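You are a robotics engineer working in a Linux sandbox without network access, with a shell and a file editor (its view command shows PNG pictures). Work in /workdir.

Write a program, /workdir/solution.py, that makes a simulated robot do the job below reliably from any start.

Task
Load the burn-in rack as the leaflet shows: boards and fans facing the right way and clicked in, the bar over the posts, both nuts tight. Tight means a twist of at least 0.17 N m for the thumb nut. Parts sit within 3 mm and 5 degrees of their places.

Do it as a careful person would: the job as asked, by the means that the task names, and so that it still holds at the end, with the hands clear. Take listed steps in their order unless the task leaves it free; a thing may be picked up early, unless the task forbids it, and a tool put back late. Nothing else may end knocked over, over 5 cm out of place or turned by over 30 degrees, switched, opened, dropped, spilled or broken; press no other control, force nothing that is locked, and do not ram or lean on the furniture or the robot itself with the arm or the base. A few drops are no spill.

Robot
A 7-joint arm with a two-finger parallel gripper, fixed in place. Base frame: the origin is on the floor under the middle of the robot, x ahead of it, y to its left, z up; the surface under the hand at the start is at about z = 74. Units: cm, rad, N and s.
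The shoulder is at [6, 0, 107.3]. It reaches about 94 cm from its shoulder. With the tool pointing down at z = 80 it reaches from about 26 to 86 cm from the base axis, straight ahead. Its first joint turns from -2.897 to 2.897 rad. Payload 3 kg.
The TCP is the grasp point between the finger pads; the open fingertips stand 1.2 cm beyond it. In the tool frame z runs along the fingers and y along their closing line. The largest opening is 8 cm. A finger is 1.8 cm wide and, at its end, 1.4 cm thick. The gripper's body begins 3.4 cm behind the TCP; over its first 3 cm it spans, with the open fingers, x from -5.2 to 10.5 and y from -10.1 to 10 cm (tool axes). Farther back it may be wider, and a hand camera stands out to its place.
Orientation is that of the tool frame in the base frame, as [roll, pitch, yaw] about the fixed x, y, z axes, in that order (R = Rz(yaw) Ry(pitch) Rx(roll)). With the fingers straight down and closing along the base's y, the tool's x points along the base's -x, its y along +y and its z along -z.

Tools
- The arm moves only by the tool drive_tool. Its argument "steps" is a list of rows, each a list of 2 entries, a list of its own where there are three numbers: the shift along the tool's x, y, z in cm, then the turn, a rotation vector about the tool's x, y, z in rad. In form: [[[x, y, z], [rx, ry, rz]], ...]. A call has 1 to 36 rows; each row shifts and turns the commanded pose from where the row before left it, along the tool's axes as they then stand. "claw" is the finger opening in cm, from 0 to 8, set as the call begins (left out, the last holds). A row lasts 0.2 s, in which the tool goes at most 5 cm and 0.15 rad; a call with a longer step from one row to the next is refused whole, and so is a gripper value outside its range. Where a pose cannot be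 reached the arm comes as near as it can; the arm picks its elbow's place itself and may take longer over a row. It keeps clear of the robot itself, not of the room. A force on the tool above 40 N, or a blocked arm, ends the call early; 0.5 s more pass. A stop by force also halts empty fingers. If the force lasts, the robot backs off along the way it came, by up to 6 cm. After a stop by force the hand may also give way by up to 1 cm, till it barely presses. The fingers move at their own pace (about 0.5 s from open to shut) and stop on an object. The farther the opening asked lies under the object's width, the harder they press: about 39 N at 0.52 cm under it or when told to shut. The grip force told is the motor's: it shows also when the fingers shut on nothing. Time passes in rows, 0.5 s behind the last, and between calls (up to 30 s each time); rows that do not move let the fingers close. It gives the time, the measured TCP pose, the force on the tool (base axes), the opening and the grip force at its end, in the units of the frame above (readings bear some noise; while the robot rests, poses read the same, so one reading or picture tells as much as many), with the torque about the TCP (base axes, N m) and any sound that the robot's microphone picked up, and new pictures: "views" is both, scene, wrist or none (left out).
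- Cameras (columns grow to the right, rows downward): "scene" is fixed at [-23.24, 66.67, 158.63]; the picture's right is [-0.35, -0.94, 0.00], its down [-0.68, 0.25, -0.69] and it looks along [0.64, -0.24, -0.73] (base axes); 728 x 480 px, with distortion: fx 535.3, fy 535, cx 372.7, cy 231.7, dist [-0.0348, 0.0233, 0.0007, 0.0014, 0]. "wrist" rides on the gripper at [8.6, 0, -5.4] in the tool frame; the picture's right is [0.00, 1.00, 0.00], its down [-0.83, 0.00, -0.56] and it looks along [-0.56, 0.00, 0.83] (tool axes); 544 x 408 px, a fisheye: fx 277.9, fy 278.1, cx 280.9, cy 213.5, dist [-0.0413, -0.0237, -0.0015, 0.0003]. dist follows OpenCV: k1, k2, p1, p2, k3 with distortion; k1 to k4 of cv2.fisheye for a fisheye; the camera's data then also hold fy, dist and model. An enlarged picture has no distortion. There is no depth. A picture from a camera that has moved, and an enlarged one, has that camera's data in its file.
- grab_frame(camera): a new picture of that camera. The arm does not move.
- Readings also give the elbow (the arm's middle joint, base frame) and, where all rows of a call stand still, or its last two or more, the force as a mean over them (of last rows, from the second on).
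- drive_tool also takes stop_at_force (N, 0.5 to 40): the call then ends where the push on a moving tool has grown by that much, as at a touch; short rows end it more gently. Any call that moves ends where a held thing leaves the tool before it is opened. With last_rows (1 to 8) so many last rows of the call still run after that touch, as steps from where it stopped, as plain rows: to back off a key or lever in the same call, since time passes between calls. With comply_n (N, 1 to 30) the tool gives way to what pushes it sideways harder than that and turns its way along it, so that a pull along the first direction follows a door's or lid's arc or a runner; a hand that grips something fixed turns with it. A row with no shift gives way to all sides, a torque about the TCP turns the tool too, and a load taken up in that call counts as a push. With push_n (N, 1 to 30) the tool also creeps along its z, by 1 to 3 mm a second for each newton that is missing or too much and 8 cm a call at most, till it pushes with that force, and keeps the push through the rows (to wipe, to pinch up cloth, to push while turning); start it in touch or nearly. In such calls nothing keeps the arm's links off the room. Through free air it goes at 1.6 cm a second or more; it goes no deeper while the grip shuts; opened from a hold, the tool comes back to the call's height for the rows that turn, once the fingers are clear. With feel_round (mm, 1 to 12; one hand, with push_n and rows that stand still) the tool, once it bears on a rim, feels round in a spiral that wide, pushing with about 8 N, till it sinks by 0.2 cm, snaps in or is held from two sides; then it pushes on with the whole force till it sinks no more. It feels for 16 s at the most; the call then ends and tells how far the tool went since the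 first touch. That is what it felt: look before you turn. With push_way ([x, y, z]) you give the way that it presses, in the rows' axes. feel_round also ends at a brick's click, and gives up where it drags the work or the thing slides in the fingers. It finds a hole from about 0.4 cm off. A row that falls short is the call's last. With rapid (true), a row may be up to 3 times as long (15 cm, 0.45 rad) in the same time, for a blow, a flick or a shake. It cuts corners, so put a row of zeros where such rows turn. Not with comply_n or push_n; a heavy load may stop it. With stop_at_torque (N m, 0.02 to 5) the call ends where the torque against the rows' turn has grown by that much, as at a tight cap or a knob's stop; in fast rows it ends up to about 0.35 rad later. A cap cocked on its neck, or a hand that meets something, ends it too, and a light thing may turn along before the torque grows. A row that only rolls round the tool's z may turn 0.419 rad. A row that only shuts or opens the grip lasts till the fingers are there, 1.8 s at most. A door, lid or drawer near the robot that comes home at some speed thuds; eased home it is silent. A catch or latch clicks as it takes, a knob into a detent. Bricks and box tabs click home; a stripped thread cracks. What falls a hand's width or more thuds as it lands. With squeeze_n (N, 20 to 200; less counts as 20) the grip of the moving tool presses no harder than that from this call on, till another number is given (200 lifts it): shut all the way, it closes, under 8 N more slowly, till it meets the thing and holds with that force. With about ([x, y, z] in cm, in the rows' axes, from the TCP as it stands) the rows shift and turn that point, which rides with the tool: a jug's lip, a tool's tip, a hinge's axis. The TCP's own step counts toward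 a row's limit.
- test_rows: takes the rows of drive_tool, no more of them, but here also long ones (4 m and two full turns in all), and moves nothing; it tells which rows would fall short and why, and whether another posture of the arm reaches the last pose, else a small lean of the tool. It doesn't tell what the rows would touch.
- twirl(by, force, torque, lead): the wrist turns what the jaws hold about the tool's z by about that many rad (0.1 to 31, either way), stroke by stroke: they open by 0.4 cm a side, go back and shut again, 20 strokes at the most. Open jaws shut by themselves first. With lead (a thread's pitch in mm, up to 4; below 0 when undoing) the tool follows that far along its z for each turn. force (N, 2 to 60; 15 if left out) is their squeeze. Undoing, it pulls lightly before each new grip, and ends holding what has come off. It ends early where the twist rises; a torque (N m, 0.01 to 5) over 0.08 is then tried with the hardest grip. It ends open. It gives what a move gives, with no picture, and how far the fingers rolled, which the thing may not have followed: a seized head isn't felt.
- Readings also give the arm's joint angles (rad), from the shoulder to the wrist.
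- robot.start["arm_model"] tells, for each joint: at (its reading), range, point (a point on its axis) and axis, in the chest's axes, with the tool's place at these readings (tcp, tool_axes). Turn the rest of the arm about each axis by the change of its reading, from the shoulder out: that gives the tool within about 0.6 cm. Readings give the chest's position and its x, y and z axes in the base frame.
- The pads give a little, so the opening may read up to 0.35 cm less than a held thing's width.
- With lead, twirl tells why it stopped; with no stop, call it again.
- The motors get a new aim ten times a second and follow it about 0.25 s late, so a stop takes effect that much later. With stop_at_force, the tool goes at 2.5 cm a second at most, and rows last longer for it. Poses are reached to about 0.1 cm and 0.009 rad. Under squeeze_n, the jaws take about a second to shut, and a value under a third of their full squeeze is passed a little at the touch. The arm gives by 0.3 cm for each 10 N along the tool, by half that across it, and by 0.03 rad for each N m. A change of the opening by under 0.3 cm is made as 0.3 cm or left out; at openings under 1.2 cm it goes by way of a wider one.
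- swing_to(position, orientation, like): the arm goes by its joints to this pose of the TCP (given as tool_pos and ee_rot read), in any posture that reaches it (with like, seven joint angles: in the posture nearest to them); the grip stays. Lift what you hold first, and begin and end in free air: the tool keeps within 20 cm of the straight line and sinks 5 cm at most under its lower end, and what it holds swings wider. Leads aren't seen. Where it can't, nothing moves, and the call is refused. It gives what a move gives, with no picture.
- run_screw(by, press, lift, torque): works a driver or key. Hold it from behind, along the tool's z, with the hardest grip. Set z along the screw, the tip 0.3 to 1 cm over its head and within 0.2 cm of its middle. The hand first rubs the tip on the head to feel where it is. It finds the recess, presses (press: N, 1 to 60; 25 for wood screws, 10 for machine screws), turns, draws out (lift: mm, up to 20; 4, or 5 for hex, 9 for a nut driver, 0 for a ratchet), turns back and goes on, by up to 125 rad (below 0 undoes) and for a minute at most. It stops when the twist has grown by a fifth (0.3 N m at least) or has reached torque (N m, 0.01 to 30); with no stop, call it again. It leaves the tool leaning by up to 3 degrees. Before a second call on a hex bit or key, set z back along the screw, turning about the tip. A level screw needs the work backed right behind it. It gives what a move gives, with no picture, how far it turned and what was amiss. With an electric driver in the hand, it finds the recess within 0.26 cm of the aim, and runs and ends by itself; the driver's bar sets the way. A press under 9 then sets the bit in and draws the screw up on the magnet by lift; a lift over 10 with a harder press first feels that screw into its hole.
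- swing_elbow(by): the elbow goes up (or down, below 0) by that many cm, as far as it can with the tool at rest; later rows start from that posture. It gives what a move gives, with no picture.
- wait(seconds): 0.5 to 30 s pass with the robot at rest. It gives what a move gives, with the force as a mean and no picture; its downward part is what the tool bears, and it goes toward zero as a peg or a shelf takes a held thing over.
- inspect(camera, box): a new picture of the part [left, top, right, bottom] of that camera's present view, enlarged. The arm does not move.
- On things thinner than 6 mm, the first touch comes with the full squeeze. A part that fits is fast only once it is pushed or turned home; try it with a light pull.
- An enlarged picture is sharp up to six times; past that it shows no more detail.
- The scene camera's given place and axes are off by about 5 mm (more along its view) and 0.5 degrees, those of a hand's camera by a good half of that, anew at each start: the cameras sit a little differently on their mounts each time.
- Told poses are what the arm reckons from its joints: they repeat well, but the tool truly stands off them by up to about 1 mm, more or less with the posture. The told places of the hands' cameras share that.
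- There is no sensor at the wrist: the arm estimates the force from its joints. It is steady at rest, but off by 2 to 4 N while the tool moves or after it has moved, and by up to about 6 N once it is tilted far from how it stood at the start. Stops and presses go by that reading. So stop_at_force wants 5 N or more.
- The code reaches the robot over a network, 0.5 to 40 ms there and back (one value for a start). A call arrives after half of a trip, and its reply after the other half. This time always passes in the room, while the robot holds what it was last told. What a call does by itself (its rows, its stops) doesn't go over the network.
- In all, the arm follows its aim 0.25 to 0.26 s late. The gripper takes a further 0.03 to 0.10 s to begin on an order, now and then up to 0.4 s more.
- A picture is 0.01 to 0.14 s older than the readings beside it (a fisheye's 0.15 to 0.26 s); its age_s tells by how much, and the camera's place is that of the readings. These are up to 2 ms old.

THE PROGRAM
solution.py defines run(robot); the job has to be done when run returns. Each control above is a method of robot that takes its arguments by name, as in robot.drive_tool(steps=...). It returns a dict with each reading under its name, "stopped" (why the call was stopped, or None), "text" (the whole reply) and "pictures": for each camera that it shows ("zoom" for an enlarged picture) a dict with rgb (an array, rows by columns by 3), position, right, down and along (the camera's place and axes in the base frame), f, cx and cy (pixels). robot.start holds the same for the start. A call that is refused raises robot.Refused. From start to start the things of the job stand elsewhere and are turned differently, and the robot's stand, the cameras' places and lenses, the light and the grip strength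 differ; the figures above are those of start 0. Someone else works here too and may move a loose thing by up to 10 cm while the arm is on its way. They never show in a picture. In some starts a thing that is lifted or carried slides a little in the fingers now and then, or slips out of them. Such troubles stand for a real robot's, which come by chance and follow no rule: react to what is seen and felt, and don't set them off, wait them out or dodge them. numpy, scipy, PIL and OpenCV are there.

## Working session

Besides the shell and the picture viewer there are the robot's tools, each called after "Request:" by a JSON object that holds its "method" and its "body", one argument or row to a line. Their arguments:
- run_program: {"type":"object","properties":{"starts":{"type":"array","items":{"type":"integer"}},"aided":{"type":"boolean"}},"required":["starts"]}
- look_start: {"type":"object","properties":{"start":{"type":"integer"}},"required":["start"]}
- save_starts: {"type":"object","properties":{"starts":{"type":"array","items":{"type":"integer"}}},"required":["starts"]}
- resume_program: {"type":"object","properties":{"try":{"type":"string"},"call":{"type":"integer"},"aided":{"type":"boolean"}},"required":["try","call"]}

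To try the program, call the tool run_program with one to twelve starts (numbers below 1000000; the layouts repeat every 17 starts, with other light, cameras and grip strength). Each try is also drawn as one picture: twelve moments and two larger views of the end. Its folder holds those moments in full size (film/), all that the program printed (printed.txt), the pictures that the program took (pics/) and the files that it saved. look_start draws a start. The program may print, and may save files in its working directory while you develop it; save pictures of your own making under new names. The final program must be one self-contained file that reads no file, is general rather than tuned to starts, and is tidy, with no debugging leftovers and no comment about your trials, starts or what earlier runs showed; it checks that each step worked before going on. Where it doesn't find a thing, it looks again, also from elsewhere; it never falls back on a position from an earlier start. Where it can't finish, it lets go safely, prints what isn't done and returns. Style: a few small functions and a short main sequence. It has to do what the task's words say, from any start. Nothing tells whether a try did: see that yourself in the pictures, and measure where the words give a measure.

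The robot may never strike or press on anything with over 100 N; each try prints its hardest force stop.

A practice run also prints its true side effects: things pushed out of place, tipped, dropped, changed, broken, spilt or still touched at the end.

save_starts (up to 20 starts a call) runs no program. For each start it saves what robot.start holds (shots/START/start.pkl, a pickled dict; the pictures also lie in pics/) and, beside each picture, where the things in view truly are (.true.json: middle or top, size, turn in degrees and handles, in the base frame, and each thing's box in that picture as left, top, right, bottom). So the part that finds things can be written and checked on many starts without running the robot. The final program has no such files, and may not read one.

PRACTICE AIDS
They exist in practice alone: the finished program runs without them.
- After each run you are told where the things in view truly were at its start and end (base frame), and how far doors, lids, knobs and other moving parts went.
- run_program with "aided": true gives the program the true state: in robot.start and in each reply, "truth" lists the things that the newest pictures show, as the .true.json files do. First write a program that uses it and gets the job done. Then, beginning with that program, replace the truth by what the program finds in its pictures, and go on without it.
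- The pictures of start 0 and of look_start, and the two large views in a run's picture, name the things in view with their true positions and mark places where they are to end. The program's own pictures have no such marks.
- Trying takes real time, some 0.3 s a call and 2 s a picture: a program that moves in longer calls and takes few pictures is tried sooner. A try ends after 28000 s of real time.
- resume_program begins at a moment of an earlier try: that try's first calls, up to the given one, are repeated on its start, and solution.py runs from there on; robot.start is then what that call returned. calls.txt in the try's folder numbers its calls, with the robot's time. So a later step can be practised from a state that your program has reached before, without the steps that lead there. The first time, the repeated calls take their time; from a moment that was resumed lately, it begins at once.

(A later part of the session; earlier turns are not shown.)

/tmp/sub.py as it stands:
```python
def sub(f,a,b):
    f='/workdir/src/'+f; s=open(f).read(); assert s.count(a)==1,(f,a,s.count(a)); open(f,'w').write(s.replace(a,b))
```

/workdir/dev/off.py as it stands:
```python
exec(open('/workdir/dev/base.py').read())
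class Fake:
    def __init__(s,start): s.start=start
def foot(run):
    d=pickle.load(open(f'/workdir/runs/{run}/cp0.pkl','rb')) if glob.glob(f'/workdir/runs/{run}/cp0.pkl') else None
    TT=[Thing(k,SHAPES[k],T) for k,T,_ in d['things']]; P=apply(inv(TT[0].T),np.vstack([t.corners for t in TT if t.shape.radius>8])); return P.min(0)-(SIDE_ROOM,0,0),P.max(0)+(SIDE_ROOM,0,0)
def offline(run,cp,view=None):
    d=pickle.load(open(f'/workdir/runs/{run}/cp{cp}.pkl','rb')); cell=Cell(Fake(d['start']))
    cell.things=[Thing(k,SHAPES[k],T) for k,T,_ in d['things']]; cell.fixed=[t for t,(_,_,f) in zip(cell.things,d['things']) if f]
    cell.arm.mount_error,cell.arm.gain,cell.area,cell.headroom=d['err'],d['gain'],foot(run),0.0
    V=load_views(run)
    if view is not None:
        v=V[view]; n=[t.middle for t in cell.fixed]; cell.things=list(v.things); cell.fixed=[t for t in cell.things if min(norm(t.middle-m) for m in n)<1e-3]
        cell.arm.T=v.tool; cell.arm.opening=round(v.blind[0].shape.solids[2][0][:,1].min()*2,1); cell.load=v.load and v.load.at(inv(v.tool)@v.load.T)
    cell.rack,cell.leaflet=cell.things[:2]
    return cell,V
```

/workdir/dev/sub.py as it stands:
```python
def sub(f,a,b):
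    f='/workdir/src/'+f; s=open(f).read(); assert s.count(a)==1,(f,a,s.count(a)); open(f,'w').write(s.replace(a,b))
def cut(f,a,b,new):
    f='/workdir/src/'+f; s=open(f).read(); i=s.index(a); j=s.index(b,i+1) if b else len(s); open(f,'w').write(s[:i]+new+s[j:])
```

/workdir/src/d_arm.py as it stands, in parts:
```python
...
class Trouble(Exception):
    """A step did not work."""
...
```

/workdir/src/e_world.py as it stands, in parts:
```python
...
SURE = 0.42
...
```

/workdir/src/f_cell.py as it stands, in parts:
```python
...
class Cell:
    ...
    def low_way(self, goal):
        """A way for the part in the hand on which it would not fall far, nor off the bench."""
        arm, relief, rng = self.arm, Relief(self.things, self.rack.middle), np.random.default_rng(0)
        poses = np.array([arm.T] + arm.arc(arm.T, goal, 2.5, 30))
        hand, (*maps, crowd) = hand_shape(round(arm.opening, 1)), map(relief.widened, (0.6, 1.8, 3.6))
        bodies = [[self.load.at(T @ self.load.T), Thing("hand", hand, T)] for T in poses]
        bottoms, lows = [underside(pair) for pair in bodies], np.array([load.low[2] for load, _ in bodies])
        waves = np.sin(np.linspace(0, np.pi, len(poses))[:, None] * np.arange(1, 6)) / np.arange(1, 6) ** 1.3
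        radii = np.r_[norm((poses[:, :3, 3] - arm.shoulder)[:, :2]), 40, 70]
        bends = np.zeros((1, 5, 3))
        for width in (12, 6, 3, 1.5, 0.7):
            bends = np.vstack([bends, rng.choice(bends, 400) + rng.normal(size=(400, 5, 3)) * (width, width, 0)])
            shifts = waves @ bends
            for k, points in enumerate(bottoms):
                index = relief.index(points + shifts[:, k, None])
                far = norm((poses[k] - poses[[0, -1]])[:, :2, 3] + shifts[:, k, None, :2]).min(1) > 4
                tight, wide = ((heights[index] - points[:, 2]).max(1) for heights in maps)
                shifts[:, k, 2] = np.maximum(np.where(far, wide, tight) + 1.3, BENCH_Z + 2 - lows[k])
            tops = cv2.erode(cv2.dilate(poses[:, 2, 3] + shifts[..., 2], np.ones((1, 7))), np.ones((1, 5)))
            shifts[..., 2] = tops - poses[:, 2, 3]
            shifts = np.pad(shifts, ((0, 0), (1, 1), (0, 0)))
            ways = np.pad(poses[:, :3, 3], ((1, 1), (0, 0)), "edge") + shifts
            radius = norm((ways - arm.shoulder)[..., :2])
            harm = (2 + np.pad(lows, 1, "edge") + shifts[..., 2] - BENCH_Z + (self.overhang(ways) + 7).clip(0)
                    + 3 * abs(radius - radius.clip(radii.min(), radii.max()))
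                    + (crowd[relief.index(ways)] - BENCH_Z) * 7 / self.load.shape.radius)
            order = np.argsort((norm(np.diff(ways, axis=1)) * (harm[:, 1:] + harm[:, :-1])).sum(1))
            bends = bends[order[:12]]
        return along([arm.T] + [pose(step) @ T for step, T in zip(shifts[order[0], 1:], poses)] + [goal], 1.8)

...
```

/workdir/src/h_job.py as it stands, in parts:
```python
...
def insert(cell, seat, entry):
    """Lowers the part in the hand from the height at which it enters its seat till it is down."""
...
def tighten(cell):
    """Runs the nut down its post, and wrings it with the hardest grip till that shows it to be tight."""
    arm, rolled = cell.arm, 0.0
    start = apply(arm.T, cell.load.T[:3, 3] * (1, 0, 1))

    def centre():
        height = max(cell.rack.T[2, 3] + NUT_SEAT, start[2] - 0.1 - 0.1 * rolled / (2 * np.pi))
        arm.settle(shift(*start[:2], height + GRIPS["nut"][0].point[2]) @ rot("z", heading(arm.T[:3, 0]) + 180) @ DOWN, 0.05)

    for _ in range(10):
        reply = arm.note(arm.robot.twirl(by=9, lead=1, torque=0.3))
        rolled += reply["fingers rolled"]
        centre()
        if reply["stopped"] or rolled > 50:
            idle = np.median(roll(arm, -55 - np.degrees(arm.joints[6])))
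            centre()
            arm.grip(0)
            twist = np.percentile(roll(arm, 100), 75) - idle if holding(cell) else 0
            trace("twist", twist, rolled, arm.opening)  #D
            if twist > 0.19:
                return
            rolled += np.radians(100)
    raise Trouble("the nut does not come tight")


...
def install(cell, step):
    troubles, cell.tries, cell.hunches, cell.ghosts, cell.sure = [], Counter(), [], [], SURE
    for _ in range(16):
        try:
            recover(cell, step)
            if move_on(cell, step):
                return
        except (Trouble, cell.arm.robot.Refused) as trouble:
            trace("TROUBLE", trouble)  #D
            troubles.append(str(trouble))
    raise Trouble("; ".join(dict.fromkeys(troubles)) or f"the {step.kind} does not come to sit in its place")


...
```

View /workdir/runs/036_start127/film.png

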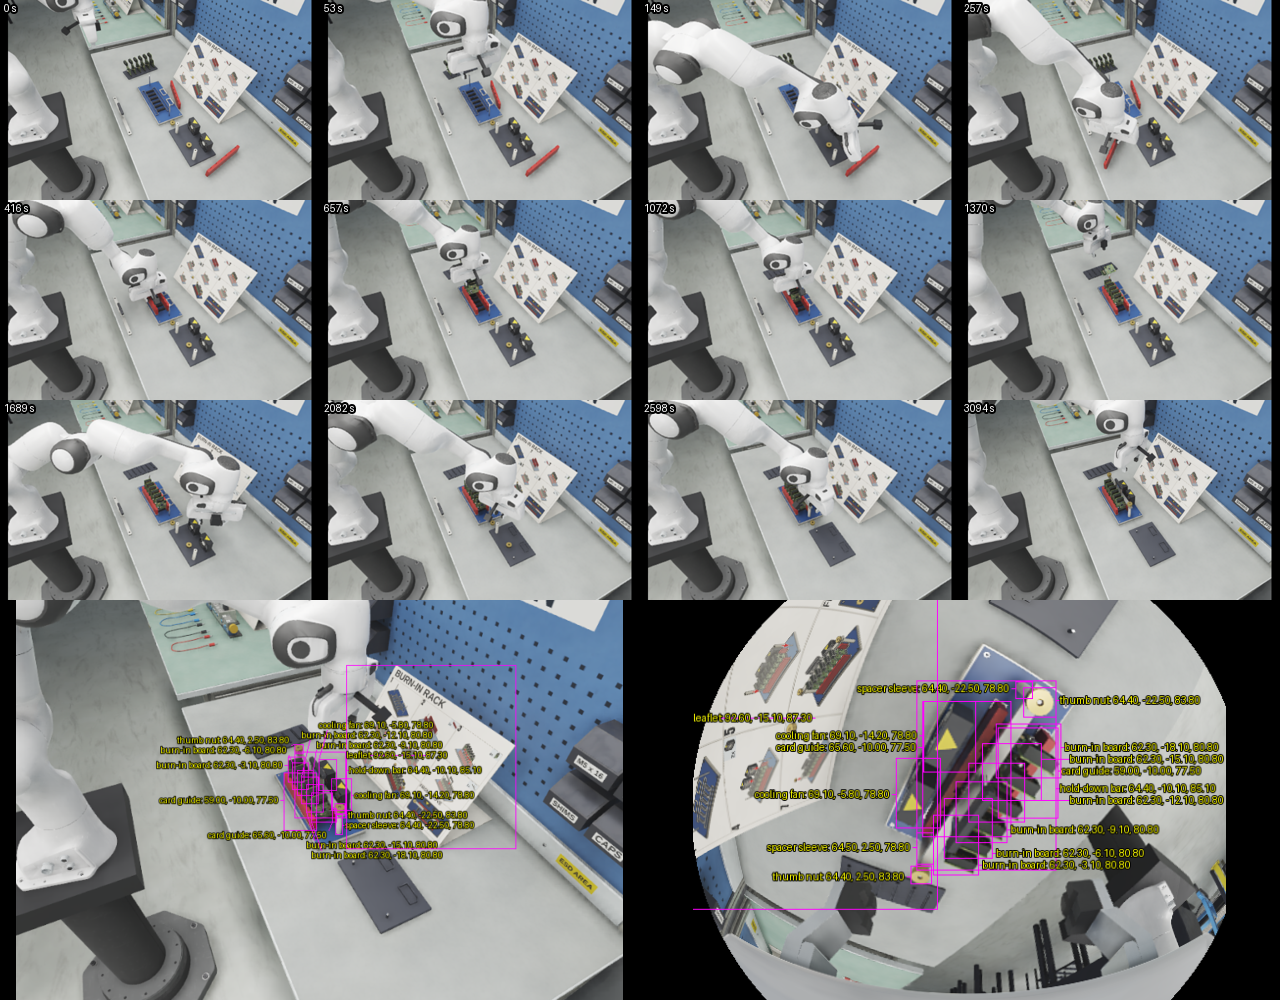

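```bash
cd /workdir; ls runs/036_start127 runs/036_start127/film | tr '\n' ' '; echo; grep -n "twirl" runs/036_start127/calls.txt | head -3 | cut -c1-250; tail -3 runs/036_start127/calls.txt | cut -c1-250; for d in runs/036_*; do echo $d $(grep -c "left the tool" $d/calls.txt) $(grep -ci snap $d/calls.txt); done
```

```text
runs/036_start127: calls.txt film film.png pics printed.txt solution.py  runs/036_start127/film: 00_0s.png 01_53s.png 02_149s.png 03_257s.png 04_416s.png 05_657s.png 06_1072s.png 07_1370s.png 08_1689s.png 09_2082s.png 10_2598s.png 11_3094s.png 
1144:1144 2379.2 s twirl
1148:1148 2418.9 s twirl
1154:1154 2461.3 s twirl
1359 3093.5 s drive_tool
1360 3094.2 s drive_tool
1361 3094.2 s inspect
runs/036_start118 0 0
runs/036_start119 0 0
runs/036_start120 0 0
runs/036_start121 0 0
runs/036_start122 0 0
runs/036_start123 0 0
runs/036_start124 0 0
runs/036_start125 0 0
runs/036_start126 0 0
runs/036_start127 0 0
runs/036_start128 0 0
runs/036_start129 0 0
```

```bash
cd /workdir && cat dev/t25.py; cat dev/inject.py dev/_cfg.py
```

```text
exec(open('/workdir/dev/off.py').read())
# low ways: t25 run step...
def draw(cell,paths,name):
    R=Relief(cell.things,cell.rack.middle); im=cv2.cvtColor(np.uint8(255-np.clip((R.heights.reshape(600,600)-74)*18+(R.heights.reshape(600,600)>74.1)*30,0,220)),cv2.COLOR_GRAY2RGB)
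    g=np.mgrid[:600,:600].reshape(2,-1).T*.3+R.corner; im[(abs(cell.overhang(np.c_[g,np.full(len(g),74)]))<.2).reshape(600,600)]=(0,160,255)
    im=cv2.resize(im,None,fx=2,fy=2,interpolation=cv2.INTER_NEAREST)
    for P in paths:
        for p in P: 
            q=(p[:2]-R.corner)/.15; h=np.clip((p[2]-74)/13,0,1); cv2.circle(im,(int(q[1]),int(q[0])),3,(int(255*h),int(200*(1-h)),0),-1)
    return im[300:900,300:900][::-1,::-1].copy()
if __name__=='__main__':
    ims=[];names=[]
    for a in sys.argv[1:]:
        run,i=a.split(':'); i=int(i); cell,V=offline(run,i); step=JOB[i]
        part=[t for t in cell.besides(*cell.fixed) if t.kind==step.kind][-1]
        grasp,place,final=plan(cell,part,cell.rack.T@step.seat,step.run+step.entry+2,0 if step.run else 25)
        cell.things.remove(part); cell.arm.T=raised(part.T@grasp.T,2); cell.arm.opening=grasp.width; cell.load=part.at(inv(grasp.T))
        goal=raised(place,step.run+step.entry+2 if final else 2.5)@grasp.T; t0=time.time(); way=cell.low_way(goal); t1=time.time(); ok=cell.passable(way,cell.leeway(goal))
        L=[cell.load.at(T@cell.load.T) for T in way]; P=[(*l.middle[:2],l.low[2]) for l in L]
        print(a,step.kind,final,ok,len(way),f'{t1-t0:.1f}s',' '.join(f'{p[2]-74:.0f}' for p in P[::3]))
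        if not ok: W,wr=cell.arm.reaches(way,0.03); print("  leeway",cell.leeway(goal),[(k,bool(W[k]),round(float(c),2),min(cell.things,key=lambda t:cell.clearance(T,cell.arm.opening,[t],wr[k],cell.load)).kind) for k,T in enumerate(way) for c in [cell.clearance(T,cell.arm.opening,cell.things,wr[k],cell.load)] if c<=cell.leeway(goal) or not W[k]][:6])
        ims.append(draw(cell,[np.array(P)],a)); names.append(a)
    tile(ims,4,'v/a.png',w=400,names=names)
_follow = Arm.follow; _INJ = dict(left=None, load=None, step=None, n=0)
def _follow_inj(arm, poses, rest=2, **options):
    cell = _STATE.get("cell"); I = _INJ
    if cell and cell.load is not None and I["load"] is not cell.load:
        I["load"] = cell.load; I.setdefault("rng", np.random.default_rng(int(abs(cell.rack.T[:2, 3]).sum() * 1e4) + SEED))
        I["left"] = I["rng"].uniform(2, 50) if I["rng"].random() < ODDS.get(cell.load.kind, 0) and I["n"] < 1 and (cell.load.kind != "bar" or cell.grasp.name[0] == 0) else None
    if cell and cell.load is not None and I["left"] is not None and not options and arm.opening > 0.5:
        p = arm.T
        for i, T in enumerate(poses):
            I["left"] -= norm((T - p)[:3, 3]); p = T
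            if I["left"] < 0:
                I["left"] = None; I["n"] += 1
                if i: _follow(arm, poses[:i], 0)
                _follow(arm, [q for q in poses[i:i + 2] if norm((q - arm.T)[:3, 3]) < 4.9][:1], 1, claw=float(min(8, cell.grasp.width + 0.8)))
                _follow(arm, [], 4, claw=0.0)
                trace("INJECT", cell.load.kind, "at", apply(inv(cell.rack.T), apply(arm.T, cell.load.middle)))
                raise Trouble("injected")
    return _follow(arm, poses, rest, **options)
Arm.follow = _follow_inj
_install = install
def install(cell, step):
    _INJ["n"] = 0; i = [s is step for s in JOB].index(True)
    if i in SKIP: return
    try: _install(cell, step)
    except Trouble as t:
        trace("FAILED", i, step.kind, t); print("failed", i, step.kind); cell.arm.look_from_outside()
        with suppress(Trouble): free_hand(cell)
        if step.kind in ("guide",): raise
        if step.kind in ("sleeve", "bar"): SKIP.extend(range(12, 15))
SEED=4; SKIP=[]; ODDS=dict(guide=.35,board=.22,fan=.45,sleeve=.5,bar=.5,nut=.5)
```

```bash
cd /workdir && python dev/t25.py 035_start102:7 035_start102:6 034_start85:7 034_start98:7 && cp v/a.png v/before.png && python - <<'E'
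import sys; sys.path.insert(0,'dev')
from sub import *
sub('f_cell.py','''                    + 3 * abs(radius - radius.clip(radii.min(), radii.max()))
''','''                    + 3 * abs(radius - radius.clip(radii.min(), radii.max())) + (radius - 70).clip(0)
''')
E
python dev/t25.py 035_start102:7 035_start102:6 034_start85:7 034_start98:7 && python -c "
import cv2,numpy as np
cv2.imwrite('v/b.png',np.vstack([cv2.imread('v/before.png'),cv2.imread('v/a.png')]))"
```

```text
035_start102:7 board True True 71 2.4s 3 3 3 3 3 2 2 2 2 2 2 2 2 2 3 3 3 3 7 7 7 7 7 7
035_start102:6 board True True 68 2.2s 3 3 3 3 3 3 3 2 3 3 3 3 3 2 2 2 2 3 3 6 7 7 7
034_start85:7 board True True 71 2.3s 3 3 2 2 2 2 2 2 2 2 2 2 2 2 2 2 2 3 3 3 3 7 7 7
034_start98:7 board True True 64 1.9s 3 3 3 3 3 3 3 3 2 2 2 2 2 2 2 2 2 3 5 7 7 8
035_start102:7 board True True 71 2.3s 3 3 3 3 3 2 3 3 3 3 3 3 3 3 3 3 3 3 7 7 7 7 7 7
035_start102:6 board True True 68 2.2s 3 3 3 2 2 2 2 3 3 3 3 3 3 3 3 3 3 3 6 7 7 7 7
034_start85:7 board True True 71 2.3s 3 3 3 3 3 3 3 3 3 3 3 3 3 3 7 7 7 7 7 7 7 7 7 7
034_start98:7 board True True 62 1.9s 3 3 3 3 3 3 3 3 3 3 3 3 3 3 3 7 7 7 7 7 7
```

View /workdir/v/b.png

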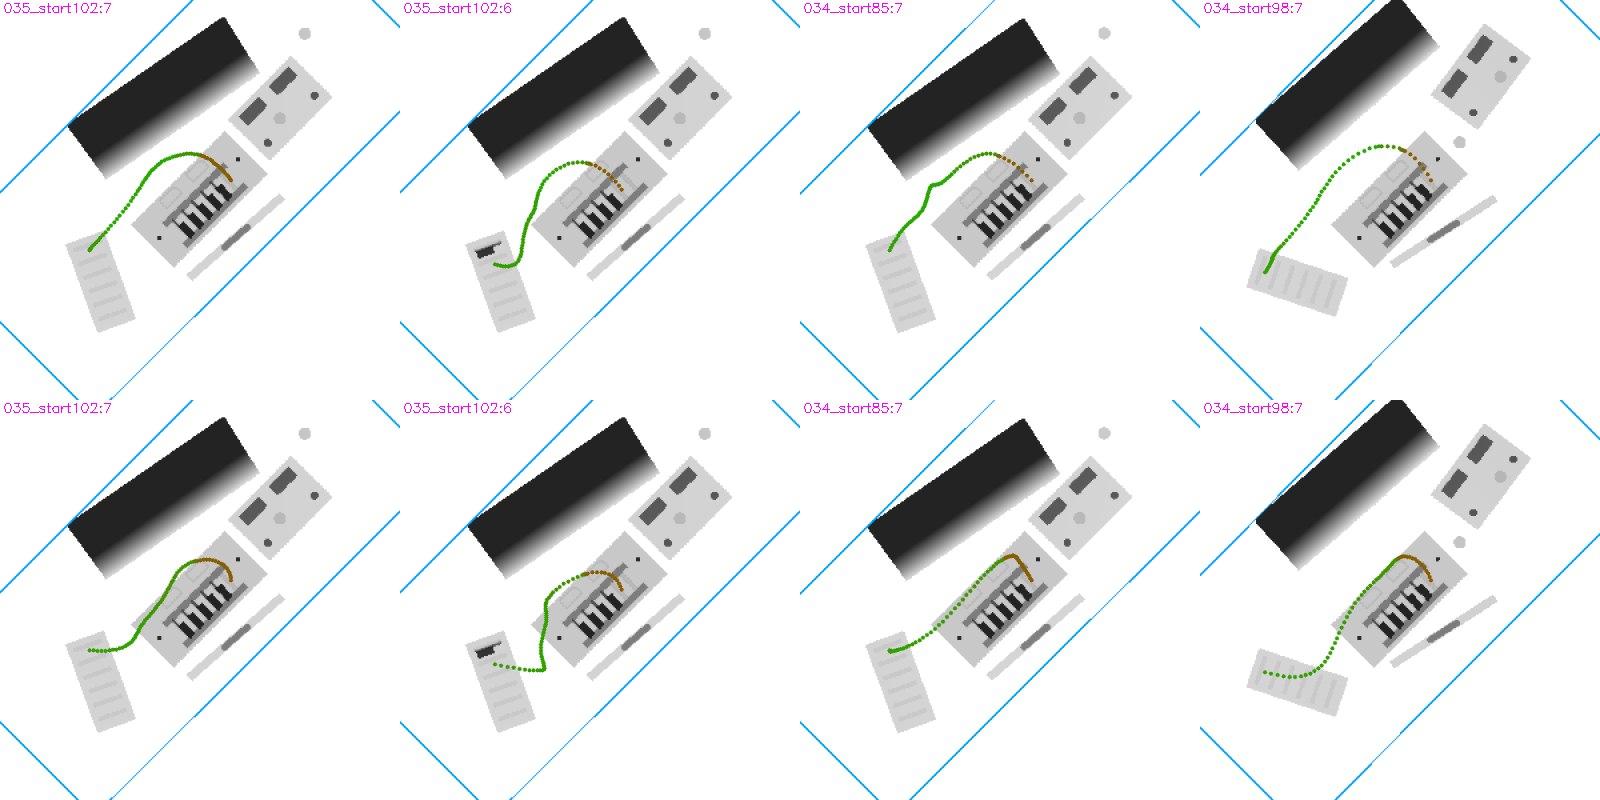

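```bash
cd /workdir && python - <<'E'
import sys; sys.path.insert(0,'dev')
from sub import *
sub('h_job.py','''    troubles, cell.tries, cell.hunches, cell.ghosts, cell.sure = [], Counter(), [], [], SURE
''','''    """Works at a step, a move at a time, till its part sits in its place."""
    cell.tries, cell.hunches, cell.ghosts, cell.sure = Counter(), [], [], SURE
''')
sub('h_job.py','''            troubles.append(str(trouble))
    raise Trouble("; ".join(dict.fromkeys(troubles)) or f"the {step.kind} does not come to sit in its place")
''','''            print(f"Setback with a {step.kind}: {trouble}.")
    raise Trouble(f"the {step.kind} does not come to sit in its place")
''')
sub('h_job.py','''            if twist > 0.19:
                return
''','''            if twist > 0.19:
                print(f"A nut is tight, at {twist:.2f} N m.")
                return
''')
E
sed -i 's/SEED=4/SEED=5/' dev/_cfg.py; ./build.sh dev/hook.py dev/_cfg.py dev/inject.py; cp -r src /tmp/src_bak10; df -h /workdir /tmp | tail -2
```

```text
1960 solution.py
/dev/vda        252G   16G   66G  19% /
/dev/vda        252G   16G   66G  19% /
```

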